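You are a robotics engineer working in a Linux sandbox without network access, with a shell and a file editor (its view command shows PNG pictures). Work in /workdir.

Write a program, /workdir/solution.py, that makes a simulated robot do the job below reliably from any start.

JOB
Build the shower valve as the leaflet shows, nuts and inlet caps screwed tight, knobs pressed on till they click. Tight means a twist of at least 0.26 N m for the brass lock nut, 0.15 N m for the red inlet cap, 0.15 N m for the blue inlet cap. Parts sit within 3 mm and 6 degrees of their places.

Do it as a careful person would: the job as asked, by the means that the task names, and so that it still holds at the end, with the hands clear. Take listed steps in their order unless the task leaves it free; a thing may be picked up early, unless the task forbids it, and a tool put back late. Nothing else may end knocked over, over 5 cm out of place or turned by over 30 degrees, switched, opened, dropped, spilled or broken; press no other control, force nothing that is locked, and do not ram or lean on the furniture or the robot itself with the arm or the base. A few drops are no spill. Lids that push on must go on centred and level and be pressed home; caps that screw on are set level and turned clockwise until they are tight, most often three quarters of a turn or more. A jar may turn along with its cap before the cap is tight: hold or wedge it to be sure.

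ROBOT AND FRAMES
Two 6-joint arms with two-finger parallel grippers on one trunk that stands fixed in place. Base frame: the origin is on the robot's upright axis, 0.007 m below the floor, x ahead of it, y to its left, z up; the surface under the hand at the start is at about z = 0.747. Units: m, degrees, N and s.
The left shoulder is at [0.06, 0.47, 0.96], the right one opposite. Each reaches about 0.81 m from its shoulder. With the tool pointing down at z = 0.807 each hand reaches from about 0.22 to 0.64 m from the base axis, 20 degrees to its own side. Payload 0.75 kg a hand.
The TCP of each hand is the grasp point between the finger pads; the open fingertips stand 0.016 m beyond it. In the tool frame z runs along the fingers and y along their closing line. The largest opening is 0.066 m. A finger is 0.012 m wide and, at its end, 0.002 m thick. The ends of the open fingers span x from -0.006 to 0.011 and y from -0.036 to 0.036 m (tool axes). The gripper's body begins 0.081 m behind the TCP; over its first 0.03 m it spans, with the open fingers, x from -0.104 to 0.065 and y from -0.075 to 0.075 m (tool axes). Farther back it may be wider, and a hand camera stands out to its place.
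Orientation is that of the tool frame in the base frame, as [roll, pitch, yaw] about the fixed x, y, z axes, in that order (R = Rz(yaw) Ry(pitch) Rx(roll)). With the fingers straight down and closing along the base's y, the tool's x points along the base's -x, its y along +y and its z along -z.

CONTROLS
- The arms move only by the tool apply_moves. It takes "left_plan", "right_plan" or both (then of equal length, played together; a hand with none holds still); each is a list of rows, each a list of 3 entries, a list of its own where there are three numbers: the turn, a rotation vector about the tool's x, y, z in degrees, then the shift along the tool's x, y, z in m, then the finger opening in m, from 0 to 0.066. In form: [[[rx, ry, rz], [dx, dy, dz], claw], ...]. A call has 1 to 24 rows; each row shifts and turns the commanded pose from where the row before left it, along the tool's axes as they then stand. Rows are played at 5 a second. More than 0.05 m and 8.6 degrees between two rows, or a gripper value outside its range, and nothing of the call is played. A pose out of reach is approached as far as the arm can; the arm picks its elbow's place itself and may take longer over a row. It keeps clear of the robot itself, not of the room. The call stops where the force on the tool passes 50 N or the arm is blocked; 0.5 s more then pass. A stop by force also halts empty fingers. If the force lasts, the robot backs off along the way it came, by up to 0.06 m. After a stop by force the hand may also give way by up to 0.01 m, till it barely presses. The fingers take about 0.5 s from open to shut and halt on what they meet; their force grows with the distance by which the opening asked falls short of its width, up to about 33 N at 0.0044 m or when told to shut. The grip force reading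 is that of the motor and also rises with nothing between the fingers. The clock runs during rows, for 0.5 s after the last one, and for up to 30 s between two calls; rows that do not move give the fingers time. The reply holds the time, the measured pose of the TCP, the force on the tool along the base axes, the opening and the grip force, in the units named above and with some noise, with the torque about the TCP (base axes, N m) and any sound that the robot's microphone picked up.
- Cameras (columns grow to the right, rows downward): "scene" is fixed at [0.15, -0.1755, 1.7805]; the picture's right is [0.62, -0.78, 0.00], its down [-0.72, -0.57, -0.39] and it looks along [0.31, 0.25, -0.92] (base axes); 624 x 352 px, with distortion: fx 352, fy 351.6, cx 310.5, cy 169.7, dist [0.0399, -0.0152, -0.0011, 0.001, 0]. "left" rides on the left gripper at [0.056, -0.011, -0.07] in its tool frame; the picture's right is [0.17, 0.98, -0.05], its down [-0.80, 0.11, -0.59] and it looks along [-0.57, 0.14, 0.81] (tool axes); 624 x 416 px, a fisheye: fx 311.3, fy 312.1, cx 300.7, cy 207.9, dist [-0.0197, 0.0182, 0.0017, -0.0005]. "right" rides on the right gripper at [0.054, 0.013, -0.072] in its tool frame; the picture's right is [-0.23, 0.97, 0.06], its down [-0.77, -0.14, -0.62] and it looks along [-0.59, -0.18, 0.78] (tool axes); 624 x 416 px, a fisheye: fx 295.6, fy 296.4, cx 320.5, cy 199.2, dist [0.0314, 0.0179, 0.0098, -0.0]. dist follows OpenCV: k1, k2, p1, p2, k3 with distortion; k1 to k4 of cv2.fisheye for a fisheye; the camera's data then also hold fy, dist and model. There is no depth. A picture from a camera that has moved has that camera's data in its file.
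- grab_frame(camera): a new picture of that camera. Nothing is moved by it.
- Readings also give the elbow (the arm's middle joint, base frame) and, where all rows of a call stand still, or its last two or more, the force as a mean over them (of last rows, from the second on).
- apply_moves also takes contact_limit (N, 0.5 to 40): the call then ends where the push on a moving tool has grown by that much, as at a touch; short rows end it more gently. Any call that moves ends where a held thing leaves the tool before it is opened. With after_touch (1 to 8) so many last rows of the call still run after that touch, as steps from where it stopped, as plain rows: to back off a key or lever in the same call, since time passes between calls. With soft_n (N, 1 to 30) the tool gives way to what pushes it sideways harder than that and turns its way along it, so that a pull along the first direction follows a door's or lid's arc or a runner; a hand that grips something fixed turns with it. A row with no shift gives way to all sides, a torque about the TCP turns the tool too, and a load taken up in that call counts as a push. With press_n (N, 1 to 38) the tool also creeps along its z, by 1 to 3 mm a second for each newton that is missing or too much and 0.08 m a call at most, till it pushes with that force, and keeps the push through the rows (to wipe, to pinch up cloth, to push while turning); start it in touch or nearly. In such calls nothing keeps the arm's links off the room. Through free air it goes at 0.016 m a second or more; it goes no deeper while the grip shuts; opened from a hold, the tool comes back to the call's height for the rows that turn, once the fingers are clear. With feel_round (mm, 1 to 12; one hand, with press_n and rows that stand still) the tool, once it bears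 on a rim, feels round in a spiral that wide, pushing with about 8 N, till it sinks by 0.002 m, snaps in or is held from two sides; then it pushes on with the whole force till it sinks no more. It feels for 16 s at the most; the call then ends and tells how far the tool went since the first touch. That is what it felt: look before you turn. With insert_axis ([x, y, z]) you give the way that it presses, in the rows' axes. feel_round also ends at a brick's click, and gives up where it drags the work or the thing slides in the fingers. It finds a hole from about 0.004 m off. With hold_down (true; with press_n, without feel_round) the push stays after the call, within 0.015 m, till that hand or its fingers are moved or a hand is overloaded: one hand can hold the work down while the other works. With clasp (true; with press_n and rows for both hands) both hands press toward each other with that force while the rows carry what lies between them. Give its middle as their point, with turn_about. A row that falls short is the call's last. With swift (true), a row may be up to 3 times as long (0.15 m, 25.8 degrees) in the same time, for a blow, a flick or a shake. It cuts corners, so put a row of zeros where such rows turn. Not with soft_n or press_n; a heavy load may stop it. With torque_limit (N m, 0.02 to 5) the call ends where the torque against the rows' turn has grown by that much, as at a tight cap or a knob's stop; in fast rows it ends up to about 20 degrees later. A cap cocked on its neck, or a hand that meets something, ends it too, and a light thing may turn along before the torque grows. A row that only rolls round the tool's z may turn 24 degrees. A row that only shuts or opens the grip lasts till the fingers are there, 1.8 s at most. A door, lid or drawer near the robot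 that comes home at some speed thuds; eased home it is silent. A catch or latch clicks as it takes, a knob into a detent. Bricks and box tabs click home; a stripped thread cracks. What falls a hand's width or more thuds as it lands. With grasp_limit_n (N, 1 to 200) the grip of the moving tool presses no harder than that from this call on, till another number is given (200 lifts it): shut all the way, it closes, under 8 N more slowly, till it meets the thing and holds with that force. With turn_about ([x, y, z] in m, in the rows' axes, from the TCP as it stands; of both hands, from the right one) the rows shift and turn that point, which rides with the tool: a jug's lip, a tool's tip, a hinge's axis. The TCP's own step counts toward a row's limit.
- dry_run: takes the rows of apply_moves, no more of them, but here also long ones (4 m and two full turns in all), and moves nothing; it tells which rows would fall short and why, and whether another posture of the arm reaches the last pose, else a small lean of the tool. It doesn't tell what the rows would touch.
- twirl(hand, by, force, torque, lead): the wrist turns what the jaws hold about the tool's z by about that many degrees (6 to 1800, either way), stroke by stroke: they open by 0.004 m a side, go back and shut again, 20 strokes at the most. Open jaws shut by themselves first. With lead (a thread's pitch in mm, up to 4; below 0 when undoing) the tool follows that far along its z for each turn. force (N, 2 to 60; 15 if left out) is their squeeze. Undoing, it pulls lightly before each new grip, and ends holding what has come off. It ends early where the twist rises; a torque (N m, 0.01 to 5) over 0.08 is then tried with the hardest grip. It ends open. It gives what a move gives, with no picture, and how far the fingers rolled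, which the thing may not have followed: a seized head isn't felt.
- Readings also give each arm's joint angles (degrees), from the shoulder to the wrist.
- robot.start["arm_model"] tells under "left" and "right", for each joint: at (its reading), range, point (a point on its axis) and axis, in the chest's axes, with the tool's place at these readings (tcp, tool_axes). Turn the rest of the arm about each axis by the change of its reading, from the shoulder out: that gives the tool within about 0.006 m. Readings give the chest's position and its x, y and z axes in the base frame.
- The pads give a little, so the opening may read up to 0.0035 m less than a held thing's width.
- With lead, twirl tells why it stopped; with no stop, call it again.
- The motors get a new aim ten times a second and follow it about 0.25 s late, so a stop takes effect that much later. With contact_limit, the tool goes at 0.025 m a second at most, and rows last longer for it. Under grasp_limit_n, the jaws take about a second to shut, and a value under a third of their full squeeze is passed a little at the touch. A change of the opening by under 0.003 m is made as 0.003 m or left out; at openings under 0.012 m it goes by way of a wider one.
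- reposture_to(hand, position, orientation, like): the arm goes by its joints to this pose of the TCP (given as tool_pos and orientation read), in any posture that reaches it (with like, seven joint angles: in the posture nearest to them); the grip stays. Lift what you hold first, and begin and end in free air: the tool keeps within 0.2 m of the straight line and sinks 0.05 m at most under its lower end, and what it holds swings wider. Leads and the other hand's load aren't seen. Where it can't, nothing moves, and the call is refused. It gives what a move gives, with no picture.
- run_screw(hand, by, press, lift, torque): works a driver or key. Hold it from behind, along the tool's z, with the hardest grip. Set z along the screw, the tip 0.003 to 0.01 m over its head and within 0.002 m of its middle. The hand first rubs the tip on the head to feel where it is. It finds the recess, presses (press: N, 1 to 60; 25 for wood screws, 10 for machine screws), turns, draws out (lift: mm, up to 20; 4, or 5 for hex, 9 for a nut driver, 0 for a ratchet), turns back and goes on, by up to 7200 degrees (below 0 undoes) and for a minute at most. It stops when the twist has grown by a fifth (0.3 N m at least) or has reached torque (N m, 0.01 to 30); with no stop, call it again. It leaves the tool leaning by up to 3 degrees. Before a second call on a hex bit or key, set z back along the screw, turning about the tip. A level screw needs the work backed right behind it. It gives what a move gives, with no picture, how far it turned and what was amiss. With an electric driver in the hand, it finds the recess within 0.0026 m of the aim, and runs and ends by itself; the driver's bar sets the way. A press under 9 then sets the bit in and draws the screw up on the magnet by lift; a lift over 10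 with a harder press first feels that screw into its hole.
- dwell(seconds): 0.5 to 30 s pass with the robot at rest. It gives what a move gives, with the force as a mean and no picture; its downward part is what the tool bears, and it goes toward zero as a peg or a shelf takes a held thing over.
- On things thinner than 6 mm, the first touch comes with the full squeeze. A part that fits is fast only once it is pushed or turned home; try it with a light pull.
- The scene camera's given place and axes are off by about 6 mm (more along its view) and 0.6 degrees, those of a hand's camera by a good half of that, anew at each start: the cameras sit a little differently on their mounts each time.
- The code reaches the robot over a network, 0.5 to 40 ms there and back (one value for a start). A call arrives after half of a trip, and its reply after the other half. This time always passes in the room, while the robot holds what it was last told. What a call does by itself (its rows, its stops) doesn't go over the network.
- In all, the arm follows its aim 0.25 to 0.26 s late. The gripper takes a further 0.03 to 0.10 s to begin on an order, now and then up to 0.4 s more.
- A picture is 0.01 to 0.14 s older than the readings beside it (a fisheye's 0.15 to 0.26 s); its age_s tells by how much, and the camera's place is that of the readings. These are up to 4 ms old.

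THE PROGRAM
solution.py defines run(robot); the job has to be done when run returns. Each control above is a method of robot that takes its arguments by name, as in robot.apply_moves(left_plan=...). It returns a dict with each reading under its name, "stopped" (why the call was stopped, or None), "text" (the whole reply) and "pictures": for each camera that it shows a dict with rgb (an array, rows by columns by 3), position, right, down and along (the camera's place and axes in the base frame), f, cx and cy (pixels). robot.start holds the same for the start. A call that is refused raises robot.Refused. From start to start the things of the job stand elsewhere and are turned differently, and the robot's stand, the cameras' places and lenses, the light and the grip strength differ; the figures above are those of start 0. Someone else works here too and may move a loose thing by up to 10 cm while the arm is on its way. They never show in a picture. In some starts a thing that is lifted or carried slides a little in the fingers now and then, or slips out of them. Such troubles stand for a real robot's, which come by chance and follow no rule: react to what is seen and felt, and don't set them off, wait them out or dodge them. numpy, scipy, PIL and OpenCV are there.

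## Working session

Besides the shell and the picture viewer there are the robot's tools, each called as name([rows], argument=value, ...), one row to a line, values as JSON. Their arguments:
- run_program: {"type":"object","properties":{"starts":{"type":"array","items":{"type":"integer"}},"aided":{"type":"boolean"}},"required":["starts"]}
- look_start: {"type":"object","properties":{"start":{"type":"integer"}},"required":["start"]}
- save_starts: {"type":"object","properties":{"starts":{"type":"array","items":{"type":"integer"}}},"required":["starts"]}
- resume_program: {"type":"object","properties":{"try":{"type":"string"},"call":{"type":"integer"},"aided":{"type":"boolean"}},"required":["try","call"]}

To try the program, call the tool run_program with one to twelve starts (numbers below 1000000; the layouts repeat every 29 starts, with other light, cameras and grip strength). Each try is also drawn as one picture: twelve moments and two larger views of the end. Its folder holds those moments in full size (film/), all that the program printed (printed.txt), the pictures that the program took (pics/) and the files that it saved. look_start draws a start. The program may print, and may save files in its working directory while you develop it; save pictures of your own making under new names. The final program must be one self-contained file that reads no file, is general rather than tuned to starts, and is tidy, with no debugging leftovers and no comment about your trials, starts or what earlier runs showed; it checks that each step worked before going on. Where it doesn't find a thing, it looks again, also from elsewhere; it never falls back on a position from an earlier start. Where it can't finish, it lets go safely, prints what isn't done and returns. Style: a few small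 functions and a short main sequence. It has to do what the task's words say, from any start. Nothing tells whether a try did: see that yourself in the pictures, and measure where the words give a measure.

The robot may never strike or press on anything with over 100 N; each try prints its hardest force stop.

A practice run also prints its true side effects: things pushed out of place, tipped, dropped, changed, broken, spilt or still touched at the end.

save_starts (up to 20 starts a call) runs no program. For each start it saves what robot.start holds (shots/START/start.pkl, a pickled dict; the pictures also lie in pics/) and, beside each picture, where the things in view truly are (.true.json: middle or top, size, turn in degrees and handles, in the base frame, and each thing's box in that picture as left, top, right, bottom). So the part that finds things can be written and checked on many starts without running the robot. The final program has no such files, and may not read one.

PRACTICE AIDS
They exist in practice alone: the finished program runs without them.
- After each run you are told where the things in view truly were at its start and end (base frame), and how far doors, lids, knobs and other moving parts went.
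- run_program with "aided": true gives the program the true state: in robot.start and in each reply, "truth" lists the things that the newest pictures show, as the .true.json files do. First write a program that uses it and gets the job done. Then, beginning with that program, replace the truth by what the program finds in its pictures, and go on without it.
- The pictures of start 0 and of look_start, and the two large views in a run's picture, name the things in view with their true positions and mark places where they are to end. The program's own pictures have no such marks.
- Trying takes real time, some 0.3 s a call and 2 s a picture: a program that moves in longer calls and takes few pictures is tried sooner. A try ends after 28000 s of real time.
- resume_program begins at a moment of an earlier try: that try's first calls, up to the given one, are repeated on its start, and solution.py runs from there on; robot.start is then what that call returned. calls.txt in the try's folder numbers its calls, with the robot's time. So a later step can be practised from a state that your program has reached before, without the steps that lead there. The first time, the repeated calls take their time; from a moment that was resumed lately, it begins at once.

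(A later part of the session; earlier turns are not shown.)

```bash
cd /workdir && cat src/g_handling.py src/h_build.py src/z_main.py
```

```text
# ---------------------------------------------------------------- handling

GRIP_HEIGHT = {STRAINER: 33, RED_CAP: 16, BLUE_CAP: 16, FLOW: 50, THERMOSTAT: 50, NUT: 8, STOP_RING: 5.5, SLEEVE: 34,
               TRIM_RING: 4, FLOW_KNOB: 14, HEAT_KNOB: 18}
LEANS = np.array(sorted(range(-176, 181, 4), key=abs)) * DEG


@dataclass(frozen=True)
class Grip:
    """How the fingers hold a part: turned round its axis, and leaning against it."""
    yaw: float
    lean: float

    def tool(self, part):
        place = frame(turn(swing(UP, part.pose[:3, 2])), part.at(GRIP_HEIGHT[part.kind]))
        pose = place @ pointing(np.zeros(3), self.yaw, self.lean)
        contact = np.array([np.clip(3 - 8 * pose[2, 0], 0, 7), 0, 13]) * MM
        return pose @ frame(at=-contact)


def grip_width(part):
    return 2 * part.size * min(radius for radius, foot, _ in part.kind.drums if foot < GRIP_HEIGHT[part.kind])


def grip_opening(part):
    return round(min(OPEN, grip_width(part) + 12 * MM), 3)


def grip_cost(bench, hand, part, grip, *ignored):
    """What speaks against a grip: being out of reach, near the joints' ends or other things, or having failed."""
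    pose = grip.tool(part)
    if pose[2, 2] > -0.42 or abs(pose[2, 1]) > 0.4:
        return np.inf
    margins = hand.margins(pose) / [15, 18, 27, 15, 22, 15]
    if margins.min() < 0 or hand.margins(nudged(pose, UP * 0.03)).min() < -2:
        return np.inf
    shape = hull(grip_opening(part))
    points = carry(pose, shape)
    if (points[:, 2] - 0.15 * (FINGERTIP - shape[:, 2])).min() < part.skin[:, 2].min() - 4 * MM < bench.table + 0.015:
        return np.inf
    joints = joints_for(hand.side, pose)
    room = bench.clearance(points, part, *ignored)
    failures = sum(length(gap(pose, failed) * np.repeat([30, 1.5], 3)) < 1 for failed in bench.failed_grips)
    return (np.sum(np.maximum(0, 1 - margins) ** 2) + 0.1 * abs(joints[[3, 5]]).sum() + 3 * abs(pose[2, 1])
            + 3 * max(0, 1 - room / (12 * MM)) ** 2 + 2 * (room < 3.5 * MM) + failures)


@dataclass
class Leg:
    """One carry of a part: to where, by which hand, and with which grips it is taken and set down."""
    cost: float = np.inf
    goal: Part = None
    hand: Hand = None
    taking: Grip = None
    setting: Grip = None


def first_leg(bench, part, goal):
    """The start of the best way to a goal, if need be by stops that stand the part up or pass it to the other hand."""
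    @cache
    def best_grip(hand, at, lean):
        grips = [Grip(hand.bearing(at.middle) + yaw * DEG, lean) for yaw in range(-180, 180, 10)]
        return min(((grip_cost(bench, hand, at, grip, part), grip) for grip in grips), key=lambda pair: pair[0])

    @cache
    def leg(start, end):
        best = Leg()
        for lean, hand in itertools.product(LEANS, bench.hands):
            slants = [abs(abs(lean) - tilt(at.pose)) for at in (start, end)]
            cost = sum(slants) + 0.3 * (hand is not bench.hand)
            if max(slants) < 66 * DEG and cost < best.cost and cost + best_grip(hand, start, lean)[0] < best.cost:
                (first, taking), (last, setting) = (best_grip(hand, at, lean) for at in (start, end))
                best = min(best, Leg(cost + first + last, end, hand, taking, setting), key=lambda way: way.cost)
        return best

    def total(way):
        return sum(leg(*pair).cost + 2 for pair in itertools.pairwise(way))

    ways = [(part, goal)]
    if total(ways[0]) > 6:
        places = bench.free_places(part, goal)
        stands = [part.resting(np.eye(3), place) for place in places]
        ways += [(part, stand, goal) for stand in stands]
        if tilt(part.pose) > 45 * DEG and min(map(total, ways)) > 11:
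            ways += [(part, part.resting(rest, place), stand, goal)
                     for place, stand in zip(places, stands) for rest in FALLEN[:-1:7]]
    way = min(ways, key=total)
    if total(way) == np.inf:
        raise Trouble(f'the {part.kind.name} cannot be reached')
    return leg(*way[:2])


def approach(bench, part, grip):
    """Takes the open hand to just above a part on the table, and returns the part as it shows from there."""
    above, aside = bench.lookout(grip.tool(part), part.middle)
    bench.go(aside)
    seen = part.refound(bench.hand.look(), 8 * MM, 1 * DEG if tilt(part.pose) < 5 * DEG else 3 * DEG)
    if seen.score < 0.45:
        raise Trouble(f'the {part.kind.name} is no longer there')
    bench.hand.claw = grip_opening(part)
    bench.hand.settle(nudged(above, seen.middle - part.middle), 2 * MM, 2)
    return seen


def pick(bench, part, grip):
    """Picks a part up."""
    hand, seen = bench.hand, approach(bench, part, grip)
    above, tool = hand.pose, grip.tool(seen)
    hand.settle(tool)
    hand.grip(0)
    if hand.reading('width') < 0.5 * grip_width(part):
        bench.failed_grips.append(tool)
        raise Trouble(f'the fingers have missed the {part.kind.name}')
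    held = inverse(hand.pose) @ seen.pose
    held = nudged(held, 0, swing(held[:3, 2], held[:3, 2] * [1, 0, 1]))
    load = Load(bench, seen, grip, nudged(held, -Y * held[1, 3]))
    bench.loose.remove(part)
    hand.glide(above, step=0.01)
    load.inspect(4 * MM)
    return load


class Load:
    """A part in the working hand: where it was taken from, and its pose in the tool frame."""

    def __init__(self, bench, origin, grip, held):
        self.bench, self.hand, self.origin, self.grip, self.held = bench, bench.hand, origin, grip, held

    @property
    def part(self):
        return replace(self.origin, pose=self.hand.pose @ self.held, host=None)

    @property
    def points(self):
        return replace(self.origin, pose=self.held).skin

    def over(self, goal):
        return self.part.middle[2] - goal.middle[2]

    def tool_for(self, goal, rise):
        """The tool pose that holds the part so high over a goal."""
        tool = self.grip.tool(goal)
        tool = nudged(tool, 0, swing((tool @ self.held)[:3, 2], goal.pose[:3, 2]))
        return nudged(tool, goal.pose[:3, 3] + UP * rise - (tool @ self.held)[:3, 3])

    def check(self):
        if self.hand.reading('width') < 3 * MM:
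            self.bench.loose.insert(0, self.part)
            raise Trouble(f'the {self.origin.kind.name} has slipped out of the fingers')

    def inspect(self, span):
        """Looks how the part sits in the fingers; returns the rest of the picture."""
        view = self.hand.look()
        self.check()
        seen = replace(self.part, pose=view.tool @ self.held).refound(view, span, 3 * DEG)
        if seen.score > 0.45:
            self.held = inverse(view.tool) @ seen.pose
        view.blank(seen.skin)
        return view

    def carry_to(self, goal, grip):
        """Takes the part to where the camera faces its goal, and looks."""
        self.grip = grip
        above, aside = self.bench.lookout(self.tool_for(goal, 0), goal.middle, self.points)
        self.bench.go(aside, self.points)
        view = self.inspect(8 * MM)
        self.hand.glide(above)
        return view

    def lower(self, goal, force, stir=0):
        """Lowers the part step by step; where it sticks, stirs it and pushes harder, up to the force or a click."""
        push, self.hand.sounds = 0, ''
        while push <= force and self.over(goal) > -4 * MM and 'snap' not in self.hand.sounds:
            before = self.over(goal)
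            pose = self.tool_for(goal, before - 5 * MM)
            radius = min(stir, 1 * MM + push * 0.15 * MM) * (push > 0 and before > 3 * MM)
            circle = [nudged(pose, radius * turn(UP * angle * DEG)[:, 0]) for angle in range(0, 361, 45) if radius]
            self.hand.move(*circle, pose, push=push, step=4 * MM, pause=2)
            self.check()
            if self.hand.reading('wrist_force')[2] > 40 or self.hand.reply['stopped']:
                break
            gain = before - self.over(goal)
            push = push + 5 if gain < 1.5 * MM else max(0, push - 5) if gain > 5 * MM else push
        self.hand.relax()

    def release(self):
        """Opens the fingers, lifts them clear and returns the part as it was left."""
        part = self.part
        self.bench.loose.insert(0, part)
        self.hand.grip(grip_opening(part))
        self.hand.glide(nudged(self.hand.pose, UP * (part.skin[:, 2].max() + 0.03 - self.hand.pose[2, 3])), step=0.01)
        return part

    def set_down(self, goal, grip):
        self.carry_to(goal, grip)
        self.hand.settle(self.tool_for(goal, 14 * MM), 2 * MM)
        self.lower(replace(goal, pose=nudged(goal.pose, -UP * 6 * MM)), 0)
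        self.release()


# ---------------------------------------------------------------- the valve

@dataclass(frozen=True)
class Seat:
    """Where a part belongs: the heights of its foot (mm) on entering and at rest, and what makes it fast."""
    kind: Kind
    place: tuple
    entry: float
    height: float
    force: float
    twist: float = 0
    clicks: bool = False

    def goal(self, body, sunk=0):
        return Part(self.kind, body.spot(self.place, self.height - sunk), body.size, host=body)


LEAFLET = ([Seat(STRAINER, place, INLET_TOP, 13.5, 10) for place in INLETS]
           + [Seat(kind, place, 52.5, 36, 10, twist=0.15) for kind, place in zip((RED_CAP, BLUE_CAP), INLETS)]
           + [Seat(kind, place, BORE_TOP, 19, 25) for kind, place in zip((FLOW, THERMOSTAT, FLOW), BORES)]
           + [Seat(NUT, place, 80, 51.5, 10, twist=0.26) for place in BORES]
           + [Seat(STOP_RING, BORES[1], 92, 62.4, 20)]
           + [Seat(SLEEVE, place, 72, 34.4, 20) for place in BORES]
           + [Seat(TRIM_RING, place, 78, 56, 25) for place in BORES]
           + [Seat(kind, place, 92, 79.5, 20, clicks=True)
              for kind, place in zip((FLOW_KNOB, HEAT_KNOB, FLOW_KNOB), BORES)])
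PITCH = 1.5


def insert(bench, load, seat, grip):
    """Sets a held part on its seat and pushes it home; tells whether it went home."""
    if not bench.refit_body(load.carry_to(seat.goal(bench.body), grip)):
        bench.seek_body()
        bench.refit_body(load.carry_to(seat.goal(bench.body), grip))
    rise = (seat.entry + 6 - seat.height) * bench.body.size
    for span in (4, 12, 12):
        load.hand.settle(load.tool_for(seat.goal(bench.body), rise + (span - 4) * MM), 2 * MM, 2)
        bench.refit_body(load.inspect(span * MM))
        goal = seat.goal(bench.body)
        load.hand.settle(load.tool_for(goal, rise - 2 * MM))
        load.lower(goal, seat.force, 3.5 * MM)
        if load.over(goal) < 4.5 * MM:
            return True
    return False


def look_at_seat(bench, goal, grip):
    """Looks closely at the body and at a part on it; returns that part as seen, and a free pose above it."""
    above, aside = bench.lookout(grip.tool(goal), goal.middle)
    on_body = inverse(bench.body.pose) @ goal.pose
    bench.hand.claw = OPEN
    bench.go(aside)
    view = bench.hand.look()
    bench.refit_body(view)
    return replace(goal, pose=bench.body.pose @ on_body).refound(view, 8 * MM, 2 * DEG), above


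def press(bench, seat, grip):
    """Presses on a knob's top with the fingertips until it clicks."""
    hand, knob = bench.hand, seat.goal(bench.body)
    tool = grip.tool(knob)
    tip = np.array([np.clip(3.5 - 40 * tool[2, 0], *FINGER[0, :2]) * MM, 0, FINGERTIP])
    tool = nudged(tool, knob.at(knob.kind.height) - carry(tool, tip))
    hand.claw = 0.014
    bench.go(nudged(tool, UP * 0.02))
    hand.settle(nudged(tool, UP * 0.009))
    Load(bench, knob, grip, inverse(tool) @ knob.pose).lower(knob, 35)
    hand.glide(nudged(tool, UP * 0.02), step=0.01)
    if 'snap' not in hand.sounds:
        raise Trouble(f'the {seat.kind.name} does not click')


def stroke(bench, hand, part, lean):
    """The longest clockwise run of free grips round a part, five degrees apart."""
    grips = [Grip(hand.bearing(part.middle) + yaw * DEG, lean) for yaw in range(150, -151, -5)]
    runs = itertools.groupby(grips, lambda grip: grip_cost(bench, hand, part, grip) < 3.2)
    return max((list(run) for free, run in runs if free), key=len, default=[])


def turning(bench, seat, grips):
    """Turns a part on and on, stroke by stroke, and tells the twist after each small step."""
    def poses(some):
        return [grip.tool(seat.goal(bench.body, min(5, PITCH * turned / 360))) for grip in some]

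    hand, at, turned, snug = bench.hand, len(grips) // 2, 0, False
    _, above = look_at_seat(bench, seat.goal(bench.body), grips[at])
    hand.claw = opening = grip_opening(seat.goal(bench.body))
    hand.settle(above, 2 * MM, 2)
    hand.settle(*poses([grips[at]]), 2 * MM, 2)
    while turned < 5 * 360:
        hand.move(*poses(grips[at::-1]))
        bench.refit_body(hand.look())
        hand.settle(*poses(grips[:1]))
        hand.grip(0)
        at = 0
        while at < len(grips) - 1:
            ahead = grips[at + 1:at + (2 if snug else 3)]
            at, turned = at + len(ahead), turned + 5 * len(ahead)
            hand.move(*poses(ahead), push=10 if snug else 3, pause=2)
            twist = hand.reading('moment')[2]
            snug = twist > 0.15
            if twist > 0.25:
                bench.refit_body(hand.look())
            yield twist * (abs(np.sin(grips[at].lean) * np.sin(grips[at].yaw - hand.bearing(hand.pose[:3, 3]))) < 0.13)
        hand.relax()
        hand.grip(opening)


def tighten(bench, seat):
    """Screws a part down until its twist is well over the one asked for, or has stayed over it for a while."""
    strokes = {(hand, lean): stroke(bench, hand, seat.goal(bench.body, 3), lean * DEG)
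               for hand in bench.hands for lean in range(0, 56, 5)}
    hand, lean = max(strokes, key=lambda way: min(len(strokes[way]), 24) + 2 * (way[0] is bench.hand) - way[1] / 4)
    if len(strokes[hand, lean]) < 4:
        raise Trouble(f'there is no room to turn the {seat.kind.name}')
    bench.use(hand)
    strained = 0
    for twist in turning(bench, seat, strokes[hand, lean]):
        strained += twist > seat.twist + 0.08
        if twist > seat.twist + 0.22 or strained > 6:
            break
    else:
        raise Trouble(f'the {seat.kind.name} does not get tight')
    hand.relax()
    hand.grip(grip_opening(seat.goal(bench.body)))
    hand.glide(nudged(hand.pose, UP * 0.05), step=0.01)


def place(bench, seat):
    """Brings a part one leg nearer to its seat; tells whether it now sits there."""
    goal = seat.goal(bench.body)
    part = bench.locate(seat.kind)
    leg = first_leg(bench, part, goal)
    bench.use(leg.hand)
    load = pick(bench, part, leg.taking)
    if leg.goal is not goal:
        load.set_down(leg.goal, leg.setting)
        return False
    if not insert(bench, load, seat, leg.setting):
        bench.failed_grips.append(leg.setting.tool(goal))
        load.set_down(load.origin, leg.taking)
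        raise Trouble(f'the {seat.kind.name} does not go home')
    part = load.release()
    seen, _ = look_at_seat(bench, seat.goal(bench.body), leg.setting)
    if seen.score < 0.4 or length(seen.middle - seat.goal(bench.body).middle) > 5 * MM:
        raise Trouble(f'the {seat.kind.name} does not sit right')
    if seat.clicks and 'snap' not in bench.hand.sounds:
        press(bench, seat, leg.setting)
    bench.loose.remove(part)
    return True


def mount(bench, seat):
    for _ in range(6):
        try:
            if place(bench, seat):
                break
        except Trouble as trouble:
            print(f'Trying again: {trouble}.')
            bench.hand.grip(OPEN)
    else:
        raise Trouble(f'the {seat.kind.name} is not in place')
    if seat.twist:
        tighten(bench, seat)
    for radius, _, top in seat.kind.drums:
        bench.body.slabs += discs([seat.place], radius, seat.height + top - 4 * bool(seat.twist))


def run(robot):
    bench, undone = Bench(robot), list(LEAFLET)
    try:
        bench.survey()
        while undone:
            mount(bench, undone[0])
            undone.pop(0)
    except Trouble as trouble:
        print(f'Stopped: {trouble}. Not done:', ', '.join(seat.kind.name for seat in undone))
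    bench.park()
```

```bash
cd /workdir/dev && cat wrap.py full.py lg.py ov.py smoke.py ed.py lib.py t6.py; ls /workdir/runs | tail -20; du -sh /workdir/runs; df -h /workdir
```

```text
"""development only: runs the real program with logging"""
import lib,traceback,functools,copy
from lib import *
U=np.array([MM,MM,MM,DEG,DEG,DEG])
exec(compile(open('/workdir/src/z_main.py').read(),'z_main','exec'),lib.__dict__)
def say(*a,end='\n'):
    with open('dev.txt','a') as f: print(*a,file=f,end=end)
def r1(x): return ','.join('%.1f'%v for v in np.atleast_1d(x))
def dump(name,e):
    with open(name+'.pks','ab') as f: pickle.dump(e,f)
def around(owner,name):
    def deco(w):
        old=getattr(owner,name)
        setattr(owner,name,lambda *a,**k:w(old,*a,**k))
    return deco
def call(s,n):
    if n.startswith('__'): raise AttributeError(n)
    def f(**k):
        r=getattr(s.r,n)(**k);STATE['calls']+=1
        if n!='grab_frame': dump('moves',(STATE['calls'],n,k,{a:b for a,b in r.items() if a not in ('pictures','text','truth')}))
        if 'truth' in r: STATE['truth']=r['truth']
        if 'time' in r: STATE['time']=r['time']
        if n!='grab_frame' and (r.get('stopped') or r.get('heard')): say('   !#%d'%STATE['calls'],r.get('stopped') or '',r.get('heard') or '')
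        return r
    return f
Rec.__getattr__=call
def look(self):
    v=lib._look(self);v.index=STATE['calls'];os.makedirs('seen',exist_ok=True);cv2.imwrite(f'seen/{v.index}.bmp',np.ascontiguousarray(v.picture['rgb']))
    dump('log',dict(picture={k:x for k,x in v.picture.items() if k!='rgb'},side=self.side,joints=v.joints,opening=v.opening,offsets=self.offsets,mount=self.mount,given_mount=self.given_mount,tag=sys._getframe(1).f_code.co_name,truth=STATE.get('truth'),call=STATE['calls']))
    return v
Hand.look=look
@around(Part,'refound')
def _(old,p,v,span,lean):
    q=old(p,v,span,lean);who=sys._getframe(2).f_code.co_name
    dump('fits',dict(call=v.index,who=who,span=span,guess=p,fit=q))
    say('  %s #%d'%(who[:4],v.index),r1((q.middle-p.middle)/MM),'t',r1(tilt(q.pose)/DEG),'s %.2f'%q.score,'w',r1(v.opening/MM));return q
@around(lib,'fit_edges')
def _(old,*a):
    r=old(*a);STATE['share']=max(STATE.get('share',0),r[1]);return r
@around(Bench,'refit_body')
def _(old,B,v):
    b=B.body.pose;STATE['share']=0;ok=old(B,v);dump('bodies',dict(call=v.index,before=b,body=B.body))
    if STATE.get('watch'): say('[b%s]'%r1((gap(B.body.pose,b)/U)[[0,1,5]]) if ok else '[bFAIL]',end=' ')
    else: say('      body',r1((gap(B.body.pose,b)/U)[[0,1,2,5]]),'%.2f'%STATE['share'],'' if ok else 'FAILED');return ok
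@around(Bench,'examine')
def _(old,B,p):
    q=old(B,p);dump('fits',dict(call=STATE['calls'],who='examine',guess=p,fit=q))
    say('  exam #%d'%STATE['calls'],r1((q.middle-p.middle)/MM),'t',r1(tilt(q.pose)/DEG),'s %.2f'%q.score,'at',r1(q.middle[:2]/MM),'low',r1((q.skin[:,2].min()-B.table)/MM));return q
@around(Bench,'spot_parts')
def _(old,B,V,wanted,rests):
    n=len(B.loose);old(B,V,wanted,rests);say('  spot #%d'%STATE['calls'],len(rests),[(p.kind.name[:6],round(float(p.score),2)) for p in B.loose[:len(B.loose)-n]])
@around(lib,'first_leg')
def _(old,B,p,goal):
    t=time.process_time();l=old(B,p,goal);h=l.hand;d=lambda x:length((x.middle-SHOULDER[h.side])[:2])
    say('  leg',h.side,'cost %.1f'%l.cost,'lean',round(l.taking.lean/DEG),'yaws',round((l.taking.yaw-h.bearing(p.middle))/DEG),round((l.setting.yaw-h.bearing(l.goal.middle))/DEG),'dist %.2f %.2f'%(d(p),d(l.goal)),'' if l.goal is goal else 'STOP '+r1(l.goal.middle/MM),'cpu %.1f'%(time.process_time()-t));return l
@around(Hand,'settle')
def _(old,h,pose,*a):
    ok=old(h,pose,*a)
    if not ok and not a and not STATE.get('watch'): say('      unsettled #%d'%STATE['calls'],r1(gap(h.pose,pose)[:3]/MM),'Fz',h.reading('wrist_force')[2])
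    return ok
@around(Hand,'move')
def _(old,h,*a,**k):
    r=old(h,*a,**k)
    if STATE.get('watch') and k.get('push') is not None: say(STATE['watch'](h,a,k),end=' ')
    return r
@around(Load,'lower')
def _(old,l,goal,*a):
    STATE['watch']=lambda h,a,k:'%d:%s/%d'%(k['push'],r1((l.part.pose-goal.pose)[:3,3]/MM),h.reading('wrist_force')[2])
    say('  lower #%d'%STATE['calls'],end=' ')
    try: return old(l,goal,*a)
    finally: STATE['watch']=None;say()
@around(lib,'turning')
def _(old,B,seat,g):
    say('  stroke',B.hand.side,5*len(g)-5,'lean',round(g[0].lean/DEG));return old(B,seat,g)
@around(lib,'tighten')
def _(old,B,seat):
    STATE['watch']=lambda h,a,k:'%d:%.2f'%((np.arctan2(-h.pose[0,1],h.pose[1,1])-h.bearing(h.pose[:3,3]))/DEG%360,h.reading('moment')[2]) if k['push'] else '|w%.1f f%d l%d|'%(h.reading('width')/MM,h.reading('wrist_force')[2],180-tilt(h.pose)/DEG)
    save(B,seat,'t')
    try: return old(B,seat)
    finally: STATE['watch']=None;say()
def save(B,seat,tag=''):
    Hand.__getstate__=lambda h:{k:v for k,v in h.__dict__.items() if k not in ('robot','reply')}
    i=LEAFLET.index(seat);pickle.dump((STATE['calls'],B),open(f'state{i}{tag}.pks','wb'))
    say('%d%s %s #%d t %d cpu %d'%(i,tag,seat.kind.name,STATE['calls'],STATE.get('time',0),time.process_time()))
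@around(lib,'mount')
def _(old,B,seat):
    save(B,seat);return old(B,seat)
def both(*a): say('!!',*a);print(*a)
lib.print=both
def full(robot):
    try: lib.run(Rec(robot))
    except Exception as e: say('CRASH',repr(e),[(os.path.basename(f.filename),f.lineno) for f in traceback.extract_tb(e.__traceback__) if 'src' in f.filename]);print('CRASH',repr(e))
    import resource;say('end #%d t %d cpu %d mem %d'%(STATE['calls'],STATE['time'],time.process_time(),resource.getrusage(0).ru_maxrss/1024))
def restore(robot,run,name):
    STATE['calls'],B=pickle.load(open(f'/workdir/runs/{run}_start{start_number()}/state{name}.pks','rb'));robot=Rec(robot)
    K={k.name:k for s in KIT.values() for k in s}
    for p in B.loose+B.missing: p.kind=K[p.kind.name]
    for h in B.hands: h.robot,h.reply=robot,robot.start
    return B
import sys
sys.path.insert(0,'/workdir/dev')
import wrap
def run(robot):
    wrap.full(robot)
"""lg.py run [first [last]] [-v]: compact view of dev.txt"""
import sys,re,glob
a=[x for x in sys.argv[1:] if x[0]!='-'];V='-v' in sys.argv;Q='-q' in sys.argv
lo=int(a[1]) if len(a)>1 else -1;hi=int(a[2]) if len(a)>2 else (lo if len(a)>1 else 99)
num=lambda s:[float(x) for x in s.split(',')]
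for d in sorted(glob.glob(f'/workdir/runs/{a[0]}')):
  print('==',d.split('/')[-1]);cur=-1;head=None
  for l in open(d+'/dev.txt').read().split('\n'):
    m=re.match(r'(\d+)t? [a-z]',l)
    if m: cur=int(m.group(1));head=l.split(' t ')[0];continue
    if not lo<=cur<=hi or not l.strip(): continue
    w=l.split()
    if not V:
        l=re.sub(r'\s*unsettled #\d+ (\S+) Fz \S+',lambda m:m.group(0) if max(map(abs,num(m.group(1))))>(5 if Q else 3) else '',l);w=l.split()
        if w and w[0][:2]=='[b' and w[1:2]==['look']: l=l[l.index('  look'):];w=w[1:]
        if not w: continue
        if w[0]=='body' and max(map(abs,num(w[1])))<(4 if Q else 2) and float(w[2])>0.5: continue
        if w[0] in('insp','appr','look') and max(map(abs,num(w[2])))<(4 if Q else 3) and float(w[6])>(0.5 if Q else 0.58) and (float(w[4])<7 or Q): continue
        if w[0]=='stroke': continue
        if w[0]=='exam' and float(w[6])>0.64 and float(w[4])<(30 if Q else 6): continue
        if w[0]=='leg' and float(w[3])<(3.5 if Q else 2) and 'STOP' not in l: continue
        if w[0]=='spot':
            sc=eval(l[l.index('['):])
            if cur<0 and len(sc) in(9,11) and min(s for _,s in sc)>0.6: continue
            if cur<0: l='  spot %d %s'%(len(sc),[s for s in sc if s[1]<0.62])
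        if w[0]=='lower' or re.match(r'\d+:\S+,\S+/',w[0]):
            st=[x for x in w if re.match(r'\d+:\S+,\S+/',x)]
            if st:
                e=num(st[-1].split(':')[1].split('/')[0])
                if abs(e[2])<2.6 and max(map(abs,e))<3.5 and ('!' not in l or 'snap' in l): continue
            if len(w)>9: l=' '.join(['  ']+w[:4]+['..%d..'%len(w)]+w[-4:])
        if w[0][:2]=='[b':
            t=[float(x.split(':')[1]) for x in w if re.match(r'\d+:',x)] or [0]
            b=[num(x[2:-1]) for x in w if re.match(r'\[b-?\d',x)] or [[0,0,0]]
            free=t[:-12] or [0]
            l='  n%d st%d %s free %.2f..%.2f body %s f%d '%(len(t),l.count('|w'),(re.findall(r' (l\d+)\|',l) or [''])[-1],min(free),max(free),[round(sum(c)) for c in zip(*b)],l.count('FAIL'))+' '.join('%.2f'%x for x in t[-7:])+(l[l.index('!'):] if '!' in l else '')
            if Q and t[-1]>0.37 and max(free)<0.3 and abs(sum(x[2] for x in b))<3 and len(t)>80: continue
    if head: print(head);head=None
    print(l[:700])
"""ov.py run:call,call ... : overlays of logged fits (-f whole pictures)"""
from lib import *
ims=[];lab=[];F='-f' in sys.argv
for a in [x for x in sys.argv[1:] if x[0]!='-']:
    run,cs=a.split(':');cs=[int(c) for c in cs.split(',')];run=run.replace('_','_start')
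    fits=list(entries(run,'fits'));bodies=list(entries(run,'bodies'))
    for v in views(run,cs):
        c=v.e['call'];th=[f['fit'] for f in fits if f['call']==c]+[b['body'] for b in bodies if b['call']==c]
        if F or not th:
            im=v.rgb.copy()
            for t in th:
                rel=inverse(v.camera)@t.pose
                for q in v.pixels(carry(rel,t.edges(inverse(rel)[:3,3])[0])): cv2.circle(im,tuple(np.int32(q.round())),0,(0,255,0))
            ims.append(cv2.resize(im,None,fx=0.8,fy=0.8,interpolation=cv2.INTER_AREA))
        else: ims.append(overlay(v,th,half=80,s=2))
        lab.append(f'{run[9:]}#{c} {v.tag}')
sheet(ims,'a',cols=min(len(ims),3 if F else 4),labels=lab)
"""smoke.py run starts...: the build sequence against a mock robot and mock vision"""
import wrap
from wrap import *
os.chdir('/workdir/tmp');LINES=[]
wrap.say=lambda *a,**k:LINES.append(' '.join(map(str,a)));wrap.dump=wrap.save=lambda *a:0
lib.aim_for=lambda side,j,s,p:j
class Mock:
    def __init__(s,B):
        s.p={h.side:forward(h.side,h.aim) for h in B.hands};s.w=dict(left=OPEN,right=OPEN);s.n=0
    def reply(s):
        r=dict(stopped=None,heard='snap' if 0.014 in s.w.values() else '')
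        for k,p in s.p.items(): r.update({k+'_tool_pos':p[:3,3],k+'_orientation':Rotation.from_matrix(p[:3,:3]).as_euler('xyz',degrees=True),k+'_width':s.w[k] or 0.04,k+'_wrist_force':[0,0,0],k+'_moment':[0,0,0.6*(s.n%150>110)]})
        return r
    def apply_moves(s,**k):
        s.n+=1
        for side in s.p:
            for a,d,c in k.get(side+'_plan',[]):
                assert length(np.array(a,float))<=8.6 and length(np.array(d,float))<=0.05 and 0<=c<=OPEN
                s.p[side]=s.p[side]@frame(turn(np.array(a)*DEG),d);s.w[side]=c
        return s.reply()
    def dwell(s,**k): return s.reply()
for n in sys.argv[2:]:
    run=f'{sys.argv[1]}_start{n}';_,B=pickle.load(open(f'/workdir/runs/{run}/state0.pks','rb'));M=Mock(B)
    pic=views(run,[4])[0].picture
    for h in B.hands: h.robot,h.reply=M,M.reply()
    Hand.look=lambda h:HandView(pic,h,h.joints,OPEN)
    Part.refound=lambda p,*a:replace(p,score=0.9);lib.best_rest=lambda p,*a:replace(p,score=0.9);Bench.refit_body=lambda *a:True;Bench.spot_parts=lambda *a:None
    LINES.clear()
    for seat in LEAFLET:
        try: lib.mount(B,seat)
        except Trouble as e: print('  ',e)
    print(n,M.n,' '.join(l.split()[1][0]+l.split()[3]+'/'+l.split()[5]+'S'*('STOP' in l) for l in LINES if l.startswith('  leg')),[l[9:] for l in LINES if l.startswith('  stroke')])
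def sub(f,a,b):
    f='/workdir/'+f;s=open(f).read();assert s.count(a)==1,(f,s.count(a),a);open(f,'w').write(s.replace(a,b))
def between(f,a,b,new):
    f='/workdir/'+f;s=open(f).read();i=s.index(a);j=s.index(b,i+1) if b else len(s);open(f,'w').write(s[:i]+new+s[j:])
"""development only: loads the source pieces and records what a try sees"""
import glob,pickle,time,os,sys
os.environ.setdefault('OPENBLAS_NUM_THREADS','1')
for _f in sorted(glob.glob('/workdir/src/[a-y]_*.py')): exec(compile(open(_f).read(),_f,'exec'))
cv2.setNumThreads(1)
np.set_printoptions(precision=2,suppress=True,linewidth=200)
LOG=[];STATE={'tag':'','calls':0}
def extra(r):
    return [l for l in r['text'].split('\n') if not l.startswith(('left_','right_','chest','time','left joints allow','right joints allow','stops so far'))]
class Rec:
    def __init__(s,robot): s.r=robot;s.start=robot.start;s.Refused=robot.Refused
    def __getattr__(s,n):
        def f(**k):
            r=getattr(s.r,n)(**k);STATE['calls']+=1
            if n!='grab_frame':
                with open('moves.pks','ab') as f: pickle.dump((STATE['calls'],n,k,{a:b for a,b in r.items() if a not in ('pictures','text','truth')}),f)
            if 'truth' in r: STATE['truth']=r['truth']
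            if 'time' in r: STATE['time']=r['time']
            if n!='grab_frame' and extra(r): print('   #',STATE['calls'],' | '.join(extra(r)).replace('; the commanded pose is now the measured one','*'))
            return r
        return f
_look=Hand.look
def look(self,tag=None):
    v=_look(self);v.index=len(LOG)
    e=dict(picture=v.picture,side=self.side,joints=v.joints,opening=v.opening,offsets=self.offsets,mount=self.mount,given_mount=self.given_mount,tag=tag or STATE['tag'],truth=STATE.get('truth'),call=STATE['calls'],force=self.reading('wrist_force'))
    with open('log.pks','ab') as f: pickle.dump(e,f)
    LOG.append(None)
    return v
Hand.look=look
def show(h,tag=''):
    t=h.pose
    print(tag,'#%d'%STATE['calls'],np.round(t[:3,3]*1000,1),'z',np.round(t[:2,2]/DEG,1),'yaw',round(np.arctan2(-t[1,0],-t[0,0])/DEG,1),'F',h.reading('wrist_force'),'M',h.reading('moment'),'w',h.reading('width'),h.reading('grip_force'))
class Fake:
    camera_at=Hand.camera_at
    def __init__(s,e): s.side,s.offsets,s.mount,s.given_mount=e['side'],e['offsets'],e['mount'],e['given_mount']
def entries(run,name='log'):
    with open(glob.glob(f'/workdir/runs/{run}/{name}.pks')[0],'rb') as f:
        while True:
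            try: yield pickle.load(f)
            except EOFError: return
def views(run,which=None):
    out=[]
    for i,e in enumerate(entries(run)):
        if which is None or e['call'] in which:
            if 'rgb' not in e['picture']: e['picture']['rgb']=cv2.imread(f"/workdir/runs/{run}/seen/{e['call']}.bmp")
            v=HandView(e['picture'],Fake(e),e['joints'],e['opening']);v.e=e;v.index=i;v.tag=e['tag'];v.rgb=e['picture']['rgb'];out.append(v)
    return out
def start_number(): return int(os.getcwd().split('start')[-1].split('_')[0])
from tools import sheet,plot
def setup(robot):
    c=pickle.load(open(f'/workdir/tmp/cal{start_number()}.pkl','rb'));robot=Rec(robot);hands=[]
    for side,(o,m,g) in zip(('left','right'),c['hands']):
        h=Hand.__new__(Hand);h.robot,h.side,h.reply=robot,side,robot.start
        h.offsets,h.mount,h.given_mount=o,m,g;h.senses=np.zeros(6);h.aim=aim_for(side,h.joints,h.senses,0);h.claw=OPEN;h.sounds='';hands.append(h)
    return robot,Body(*c['body']),*hands
def crop(v,p,half=60):
    u=v.pixels(carry(inverse(v.camera),p)).round().astype(int)
    return cv2.getRectSubPix(np.ascontiguousarray(v.picture['rgb']),(2*half+1,2*half+1),(float(u[0]),float(u[1])))
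def overlay(v,things,centre=None,half=70,s=3,gamma=0.7):
    c=inverse(v.camera)
    if centre is None: centre=things[0].at(things[0].kind.height/2)
    u=v.pixels(carry(c,centre)).round()
    im=cv2.resize(crop(v,centre,half),None,fx=s,fy=s,interpolation=cv2.INTER_CUBIC);im=(255*(im/255)**gamma).astype(np.uint8)
    for t,col in zip(things,[(0,255,0),(0,255,255),(255,0,255)]*20):
        rel=c@t.pose;p,_=t.edges(inverse(rel)[:3,3])
        for q in (v.pixels(carry(rel,p))-u+half+0.5)*s-0.5:
            x,y=np.round(q).astype(int)
            if 0<=x<im.shape[1] and 0<=y<im.shape[0]: im[y,x]=col;im[y,x-1]=col
    return im
def triangulate(obs,x0):
    r=least_squares(lambda x:np.concatenate([v.pixels(carry(inverse(v.camera),x))-u for v,u in obs]),x0);return r.x,abs(r.fun).max()
def surveyviews(s,run='014'):
    c=pickle.load(open(f'/workdir/tmp/cal{s}.pkl','rb'));V=[v for v in views(f'{run}_start{s}') if v.tag=='survey']
    for v in V: v.hand.offsets,v.hand.mount,_=c['hands'][v.hand.side=='right']
    return Body(*c['body']),V
from lib import *
import json
def truth(s):
    out={}
    for c in ('scene','left','right'):
        for t in json.load(open(f'/workdir/shots/{s}/pics/000_{c}.true.json'))['things']: out[(t['name'],tuple(t['centre']))]=t
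    return list(out.values())
if __name__=='__main__':
  ims=[]
  for s in range(29):
    T=truth(s);b=[t for t in T if 'body' in t['name']]
    if not b: print(s,'none');continue
    b=b[0];k=b['size'][0]/220
    P=frame(turn(UP*b['yaw']*DEG),[*b['centre'][:2],b['foot_top_z'][0]])
    H=carry(P,np.c_[np.array(BORES+INLETS),np.zeros(5)]*k)
    dl=length((H-SHOULDER['left'])[:,:2]);dr=length((H-SHOULDER['right'])[:,:2])
    far=lambda n,side:max([length((np.array(t['centre'])-SHOULDER[side])[:2]) for t in T if n in t['name']]+[0])
    print(s,b['centre'][:2],int(b['yaw']),round(k*1e3,2),'L',(dl*100).round().astype(int),'R',(dr*100).round().astype(int),'cart %.2f nut %.2f str %.2f sleeve %.2f ring %.2f knob %.2f'%(far('cartr','left'),far('nut','left'),far('strain','left'),far('sleeve','right'),far('trim','right'),far('knob','right')))
    st=pickle.load(open(f'/workdir/shots/{s}/start.pkl','rb'));v=View(st['pictures']['scene'])
    xs=np.arange(0.8,0.1,-0.004);ys=np.arange(0.5,-0.4,-0.004)
    G=np.stack(np.meshgrid(xs,ys,[P[2,3]+0.008],indexing='ij'),-1)[:,:,0]
    im=sample(np.float32(st['pictures']['scene']['rgb']),v.pixels(carry(inverse(v.camera),G))).astype(np.uint8)
    for sd in SHOULDER: im[abs(length((G-SHOULDER[sd])[...,:2])-0.585)<0.002]=(0,255,0)
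    for h in H: cv2.circle(im,(int((0.5-h[1])/0.004),int((0.8-h[0])/0.004)),2,(255,0,255),-1)
    ims.append(im)
  sheet(ims,'a',cols=6)
025_start0
026_start0
027_start0
028_start0
029_start0
029_start10
029_start22
030_start10
030_start20
030_start22
030_start25
030_start3
030_start7
030_start8
031_start10
031_start20
031_start22
031_start3
031_start7
031_start8
3.3G	/workdir/runs
Filesystem      Size  Used Avail Use% Mounted on
/dev/vda        252G  5.0G   77G   7% /
```

View /workdir/start0/pics/000_scene.png

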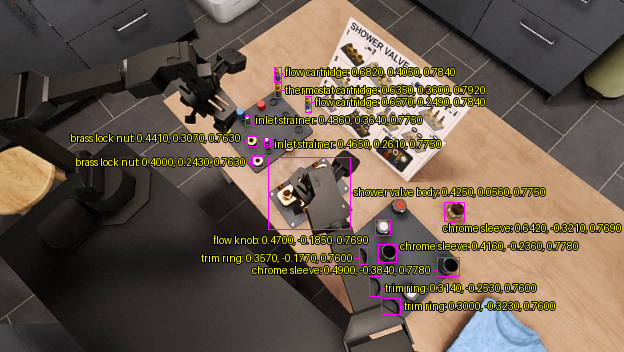

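```bash
cd /workdir/dev && python lg.py '031_start7' -v | cut -c1-1500 | head -60
```

```text
== 031_start7
  spot #99 1 [('sleeve', 0.8), ('sleeve', 0.77), ('sleeve', 0.76), ('trim r', 0.82), ('trim r', 0.8), ('trim r', 0.8), ('flow k', 0.74), ('flow k', 0.72), ('temper', 0.75)]
  spot #121 1 [('strain', 0.8), ('strain', 0.75), ('red ca', 0.87), ('blue c', 0.81), ('flow c', 0.72), ('flow c', 0.7), ('thermo', 0.75), ('lock n', 0.85), ('lock n', 0.81), ('lock n', 0.81), ('stop r', 0.78)]
0 strainer #121
  exam #131 1.0,-0.3,-0.9 t 1.3 s 0.80 at 397.7,427.7 low 7.9
  leg left cost 1.6 lean 32 yaws -120 0 dist 0.34 0.68  cpu 1.6
  appr #134 -1.2,1.3,0.6 t 0.4 s 0.85 w 65.9
  insp #140 0.3,-0.7,-0.5 t 1.1 s 0.92 w 12.7
  insp #144 -0.0,0.0,0.1 t 0.4 s 0.64 w 12.7
      body -0.6,-0.0,-0.0,0.2 0.67 
  insp #149 -0.0,0.0,-0.0 t 0.2 s 0.60 w 12.7
      body -1.2,0.7,-0.5,-0.4 0.64 
  lower #150 0:-0.8,-0.6,30.0/0 0:-0.4,0.1,25.1/1 0:0.4,-0.7,21.1/1 0:-0.4,0.2,14.3/1 0:0.3,-0.4,9.3/1 0:0.6,-0.5,5.6/1 0:-0.0,-0.2,1.0/1 0:1.1,-1.1,0.5/5 5:1.9,-1.7,0.1/13 10:0.9,-1.3,-0.0/16 0:2.5,-2.2,4.8/0 
  insp #165 -0.0,-0.1,-0.3 t 1.2 s 0.62 w 12.7
      body -0.1,-0.3,0.9,-0.3 0.69 
      unsettled #169 -0.1,-1.1,1.3 Fz -1.1
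  lower #169 0:-0.6,-1.0,32.3/1 0:-0.8,-1.3,30.7/1 0:-0.5,-0.7,29.1/2 0:-0.3,-0.7,29.1/1 5:-5.1,3.6,13.5/-1 0:-0.9,-0.2,9.6/1 0:-1.6,0.1,3.5/1 0:-0.5,0.1,-0.7/2 0:0.4,-0.9,-0.7/3 5:1.2,-2.2,-1.0/13 10:0.7,-1.4,-1.4/15 0:0.2,-0.5,1.7/0 
      body -0.4,-0.3,-0.3,0.2 0.62 
  look #187 0.1,-0.2,1.4 t 5.5 s 0.87 w 65.5
1 strainer #187
  exam #197 0.1,-0.7,-0.7 t 0.4 s 0.84 at 402.3,254.4 low 9.5
  leg left cost 0.7 lean 12 yaws 0 0 dist 0.40 0.61  cpu 0.6
  appr #200 0.1,-0.3,-0.4 t 0.8 s 0.85 w 65.5
      unsettled #205 -1.0,-0.9,-0.3 Fz 1.3
  insp #209 0.4,1.0,-1.6 t 1.5 s 0.62 w 12.5
  insp #212 -0.1,0.0,0.1 t 0.1 s 0.59 w 12.5
      body 1.1,-0.2,-0.1,0.3 0.71 
  insp #217 -0.5,0.2,1.0 t 0.5 s 0.59 w 12.5
      body -0.5,0.1,-0.3,0.0 0.71 
  lower #221 0:0.3,-0.9,31.4/1 0:0.6,-1.0,28.8/2 0:0.7,-1.0,28.8/2 5:-3.8,4.0,13.6/-1 0:-1.2,0.6,7.4/0 0:-2.0,0.9,0.5/1 0:-1.3,0.2,-0.3/6 5:0.7,-1.8,-0.6/13 10:0.7,-1.5,-0.8/18 0:1.9,-3.5,6.9/1 
  insp #236 -0.2,-0.1,-0.4 t 1.2 s 0.58 w 12.5
      body -0.0,-0.8,0.8,0.4 0.75 
      unsettled #240 1.0,-1.1,1.5 Fz -0.2
  lower #240 0:0.4,-1.0,34.6/-1 0:-1.7,-0.2,29.7/0 0:-0.3,0.2,26.1/1 0:-0.6,0.2,19.7/0 0:-0.5,0.1,14.5/1 0:-0.2,-0.2,10.8/0 0:-0.3,-0.0,6.2/2 0:-0.7,-0.1,1.4/1 0:0.0,-0.8,-1.2/3 0:0.0,-0.8,-1.2/3 5:1.3,-2.2,-1.6/13 10:0.7,-1.5,-1.9/16 0:1.1,-1.5,-0.8/0 
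      body 0.2,-0.6,-0.8,0.1 0.66 
  look #258 1.3,-1.1,0.2 t 0.1 s 0.88 w 65.5
2 red cap #258
  exam #261 0.6,0.0,-2.6 t 0.2 s 0.80 at 521.9,347.5 low 7.5
  leg left cost 1.5 lean 32 yaws 50 0 dist 0.48 0.68  cpu 1.6
  appr #264 -0.3,-0.8,1.6 t 0.6 s 0.90 w 65.5
  insp #272 0.6,0.8,-1.0 t 0.3 s 0.89 w 27.6
  insp #275 -0.3,0.2,0.3 t 0.7 s 0.84 w 27.6
      body -0.6,0.9,1.4,-1.4 0.64 
  insp #279 0.3,-0.1,-0.5 t 0.5 s 0.85 w 27.6
      body -1.2,0.1,-1.3,1.2 0.63 
      unsettled #283 2.6,-0.8,1.1 Fz -1.0
  lower #283 0:3.5,-1.6,24.1/-1 5:-2.3,2.7,8.3/-1 0:4.3,-2.8,12.5/-1 5:-1.1,1.2,-0.1/0 0:3.3,-2.4,2.3/0 5:1.7,-2.1,-0.2/3 5:1.9,-2.2,-0.3/3 10:0.8,-1.4,-0.5/6 0:3.6,-3.8,9.2/0 
  insp #298 -0.0,-0.2,0.3 t 3.8 s 0.87 w 27.6
      body 0.3,-1.0,0.7,-0.5 0.67 
      unsettled #302 2.8,-2.4,7.6 Fz -0.5
  lower #302 0:3.1,-2.7,30.4/-1 5:-1.5,3.5,14.1/-1 0:3.0,-1.1,15.6/-1 5:-2.7,2.5,-0.4/-1 0:0.8,-0.9,0.3/-1 5:0.7,-0.9,-0.9/5 10:0.8,-0.9,-1.5/16 0:1.4,-1.4,0.0/0 
      body 1.2,-1.4,-0.7,0.0 0.58 
  look #317 0.2,0.3,0.6 t 0.5 s 0.80 w 65.5
2t red cap #317
  stroke left 100 lean 45
[bFAIL]   look #320 0.7,-0.2,-0.3 t 1.0 s 0.79 w 65.5
[bFAIL] 40:0.02 30:0.07 20:0.09 10:0.04 0:-0.03 350:0.07 340:0.09 330:0.07 320:0.11 309:0.07 |w27.4 f6 l44| [b4.1,0.1,0.6] 40:0.08 30:0.07 20:0.06 10:0.04 0:-0.03 350:0.04 339:0.07 329:0.12 319:0.08 310:0.12 |w27.4 f1 l44| [b1.4,-3.7,2.4] 39:0.09 30:0.11 20:0.09 10:0.13 359:0.01 350:0.10 339:0.18 334:0.16 329:0.17 324:0.16 319:0.17 314:0.19 310:0.00 |w25.6 f8 l46| [b-0.8,-0.4,1.0] 41:0.04 31:0.09 21:0.07 11:0.04 1:0.05 351:0.11 341:0.13 331:0.20 326:0.20 321:0.20 315:0.15 311:0.20 |w26.8 f6 l46| [bFAIL] 45:0.13 35:0.12 25:0.10 14:0.05 4:0.06 355:0.02 345:0.09 334:0.13 324:0.15 314:0.18 311:0.18 |w27.0 f8 l45| [bFAIL] 45:0.09 35:0.08 25:0.09 15:0.08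 5:0.04 355:0.03 345:0.04 334:0.11 325:0.16 
359:-0.02 349:0.01 340:0.06 329:0.02 319:0.04 309:0.08 |w0.0 f0 l44| [bFAIL] 40:0.04 30:0.09 20:0.06 10:0.03 0:-0.02 349:0.08 339:0.02 329:0.09 319:0.09 309:0.08 |w0.0 f0 l44| [bFAIL] 40:0.11 30:0.10 20:0.05 10:0.05 0:-0.01 349:0.04 339:0.06 329:0.05 319:0.04 309:0.06 |w0.0 f0 l45| [bFAIL] 40:0.17 35:0.18 31:0.12 20:0.10 10:0.00 0:-0.01 350:0.07 339:0.09 329:0.07 319:0.10 309:0.10 |w0.0 f0 l44| [bFAIL] 40:0.15 30:0.03 20:0.03 10:0.03 359:-0.03 349:-0.02 339:0.00 329:0.04 319:0.07 309:0.12 |w0.0 f0 l43| [bFAIL] 40:0.05 30:0.09 20:0.09 10:0.05 359:0.01 349:0.03 339:0.05 329:0.09 319:0.11 309:0.06 |w0.0 f0 l43| [bFAIL] 39:0.12 29:0.03 19:0.09 9:0.02 359:0.02 348:0.02 338:0.04 327:0.05 318:0.07 
!! Stopped: the red cap does not get tight. Not done: red cap, blue cap, flow cartridge, thermostat cartridge, flow cartridge, lock nut, lock nut, lock nut, stop ring, sleeve, sleeve, sleeve, trim ring, trim ring, trim ring, flow knob, temperature knob, flow knob
end #712 t 1132 cpu 57 mem 199
```

```bash
cd /workdir/dev && grep -A3 '^2t' ../runs/031_start7/dev.txt | cut -c1-4000
```

```text
2t red cap #317 t 513 cpu 50
  stroke left 100 lean 45
[bFAIL]   look #320 0.7,-0.2,-0.3 t 1.0 s 0.79 w 65.5
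[bFAIL] 40:0.02 30:0.07 20:0.09 10:0.04 0:-0.03 350:0.07 340:0.09 330:0.07 320:0.11 309:0.07 |w27.4 f6 l44| [b4.1,0.1,0.6] 40:0.08 30:0.07 20:0.06 10:0.04 0:-0.03 350:0.04 339:0.07 329:0.12 319:0.08 310:0.12 |w27.4 f1 l44| [b1.4,-3.7,2.4] 39:0.09 30:0.11 20:0.09 10:0.13 359:0.01 350:0.10 339:0.18 334:0.16 329:0.17 324:0.16 319:0.17 314:0.19 310:0.00 |w25.6 f8 l46| [b-0.8,-0.4,1.0] 41:0.04 31:0.09 21:0.07 11:0.04 1:0.05 351:0.11 341:0.13 331:0.20 326:0.20 321:0.20 315:0.15 311:0.20 |w26.8 f6 l46| [bFAIL] 45:0.13 35:0.12 25:0.10 14:0.05 4:0.06 355:0.02 345:0.09 334:0.13 324:0.15 314:0.18 311:0.18 |w27.0 f8 l45| [bFAIL] 45:0.09 35:0.08 25:0.09 15:0.08 5:0.04 355:0.03 345:0.04 334:0.11 325:0.16 320:0.20 314:0.18 311:0.14 |w27.2 f9 l44| [b0.1,-3.2,1.1] 39:0.04 30:0.02 19:0.07 9:0.06    !#471 stopped in row 7 (left hand): the held thing left the tool; the commanded pose is now the measured one 
```

```bash
cd /workdir/runs/031_start7 && ls && cat printed.txt | tail -20; cd /workdir/dev && python t6.py
```

```text
bodies.pks
calls.txt
dev.txt
film
film.png
fits.pks
log.pks
moves.pks
pics
printed.txt
seen
solution.py
state0.pks
state1.pks
state2.pks
state2t.pks
Stopped: the red cap does not get tight. Not done: red cap, blue cap, flow cartridge, thermostat cartridge, flow cartridge, lock nut, lock nut, lock nut, stop ring, sleeve, sleeve, sleeve, trim ring, trim ring, trim ring, flow knob, temperature knob, flow knob
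0 [0.425, 0.056] -16 1.0 L [49 54 60 55 60] R [64 66 68 60 62] cart 0.64 nut 0.41 str 0.46 sleeve 0.60 ring 0.42 knob 0.50
1 [0.482, -0.028] 16 1.06 L [61 63 67 67 70] R [56 62 68 56 62] cart 0.70 nut 0.53 str 0.52 sleeve 0.65 ring 0.44 knob 0.53
2 [0.433, 0.048] 0 1.03 L [51 55 60 57 61] R [62 65 69 59 63] cart 0.54 nut 0.37 str 0.33 sleeve 0.64 ring 0.46 knob 0.52
3 [0.437, 0.067] -156 1.0 L [59 57 55 53 51] R [70 65 59 70 65] cart 0.65 nut 0.42 str 0.33 sleeve 0.66 ring 0.47 knob 0.50
4 [0.4, 0.084] 159 1.0 L [58 52 47 53 47] R [65 63 62 69 68] cart 0.63 nut 0.52 str 0.39 sleeve 0.58 ring 0.41 knob 0.45
5 [0.504, -0.01] 13 1.1 L [60 64 68 67 71] R [59 65 71 59 65] cart 0.71 nut 0.50 str 0.55 sleeve 0.68 ring 0.51 knob 0.58
6 [0.419, 0.008] 110 1.11 L [65 58 51 63 56] R [54 58 62 61 65] cart 0.60 nut 0.30 str 0.43 sleeve 0.63 ring 0.44 knob 0.51
7 [0.543, -0.003] 173 1.1 L [75 69 63 68 62] R [70 66 61 73 68] cart 0.72 nut 0.49 str 0.41 sleeve 0.67 ring 0.49 knob 0.53
8 [0.416, 0.008] 27 1.13 L [55 56 58 62 63] R [54 61 67 54 61] cart 0.55 nut 0.40 str 0.36 sleeve 0.64 ring 0.45 knob 0.51
9 [0.386, -0.086] -15 1.0 L [59 63 68 65 69] R [50 52 55 46 49] cart 0.62 nut 0.45 str 0.56 sleeve 0.53 ring 0.34 knob 0.32
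10 [0.426, -0.038] -119 1.08 L [62 64 68 58 61] R [64 57 50 60 52] cart 0.75 nut 0.54 str 0.57 sleeve 0.51 ring 0.39 knob 0.46
11 [0.396, -0.068] -168 1.02 L [68 65 63 61 59] R [57 51 46 57 52] cart 0.59 nut 0.48 str 0.33 sleeve 0.54 ring 0.35 knob 0.40
12 [0.473, 0.03] 164 1.1 L [68 61 55 62 55] R [66 63 60 70 67] cart 0.58 nut 0.48 str 0.48 sleeve 0.55 ring 0.40 knob 0.42
13 [0.43, 0.037] -135 1.1 L [59 59 60 53 53] R [70 62 55 67 60] cart 0.60 nut 0.42 str 0.34 sleeve 0.59 ring 0.43 knob 0.46
14 [0.37, -0.02] -164 1.11 L [62 60 58 55 53] R [59 53 48 60 55] cart 0.62 nut 0.47 str 0.27 sleeve 0.52 ring 0.37 knob 0.42
15 [0.353, 0.149] 163 1.1 L [51 45 39 45 38] R [68 66 66 73 72] cart 0.55 nut 0.35 str 0.29 sleeve 0.55 ring 0.45 knob 0.44
16 [0.421, 0.108] -98 1.01 L [49 53 57 46 51] R [75 69 63 70 64] cart 0.62 nut 0.40 str 0.54 sleeve 0.72 ring 0.58 knob 0.57
17 [0.424, 0.049] -156 1.0 L [60 57 56 53 51] R [68 62 57 68 63] cart 0.53 nut 0.42 str 0.33 sleeve 0.65 ring 0.41 knob 0.42
18 [0.344, 0.028] -135 1.06 L [53 54 56 48 50] R [64 57 50 62 55] cart 0.59 nut 0.41 str 0.36 sleeve 0.51 ring 0.39 knob 0.40
19 [0.458, 0.107] -178 1.1 L [61 55 51 54 48] R [73 68 64 75 71] cart 0.72 nut 0.46 str 0.45 sleeve 0.68 ring 0.50 knob 0.55
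20 [0.448, 0.101] -168 1.02 L [59 55 52 53 49] R [73 68 63 74 69] cart 0.58 nut 0.39 str 0.27 sleeve 0.60 ring 0.45 knob 0.47
21 [0.472, -0.057] -23 1.05 L [60 66 72 66 72] R [58 60 63 54 56] cart 0.63 nut 0.45 str 0.44 sleeve 0.69 ring 0.42 knob 0.51
22 [0.372, 0.139] -81 1.12 L [41 47 53 40 47] R [76 70 64 69 63] cart 0.47 nut 0.22 str 0.27 sleeve 0.73 ring 0.51 knob 0.60
23 [0.443, 0.016] -73 1.11 L [54 60 67 54 61] R [68 64 60 61 56] cart 0.59 nut 0.44 str 0.51 sleeve 0.71 ring 0.42 knob 0.51
24 [0.505, 0.073] -169 1.12 L [66 61 57 59 54] R [75 69 63 76 70] cart 0.72 nut 0.44 str 0.50 sleeve 0.66 ring 0.51 knob 0.53
25 [0.526, 0.036] 173 1.04 L [70 65 60 65 59] R [72 67 63 74 70] cart 0.70 nut 0.58 str 0.58 sleeve 0.61 ring 0.53 knob 0.53
26 [0.432, 0.077] -168 1.09 L [60 56 53 53 49] R [70 65 60 72 66] cart 0.58 nut 0.37 str 0.36 sleeve 0.63 ring 0.46 knob 0.54
27 [0.464, 0.008] -178 1.04 L [67 63 59 61 56] R [66 61 57 68 63] cart 0.63 nut 0.45 str 0.51 sleeve 0.71 ring 0.49 knob 0.57
28 [0.429, -0.029] -79 1.05 L [57 63 69 57 64] R [63 59 55 57 52] cart 0.63 nut 0.42 str 0.40 sleeve 0.59 ring 0.44 knob 0.48
```

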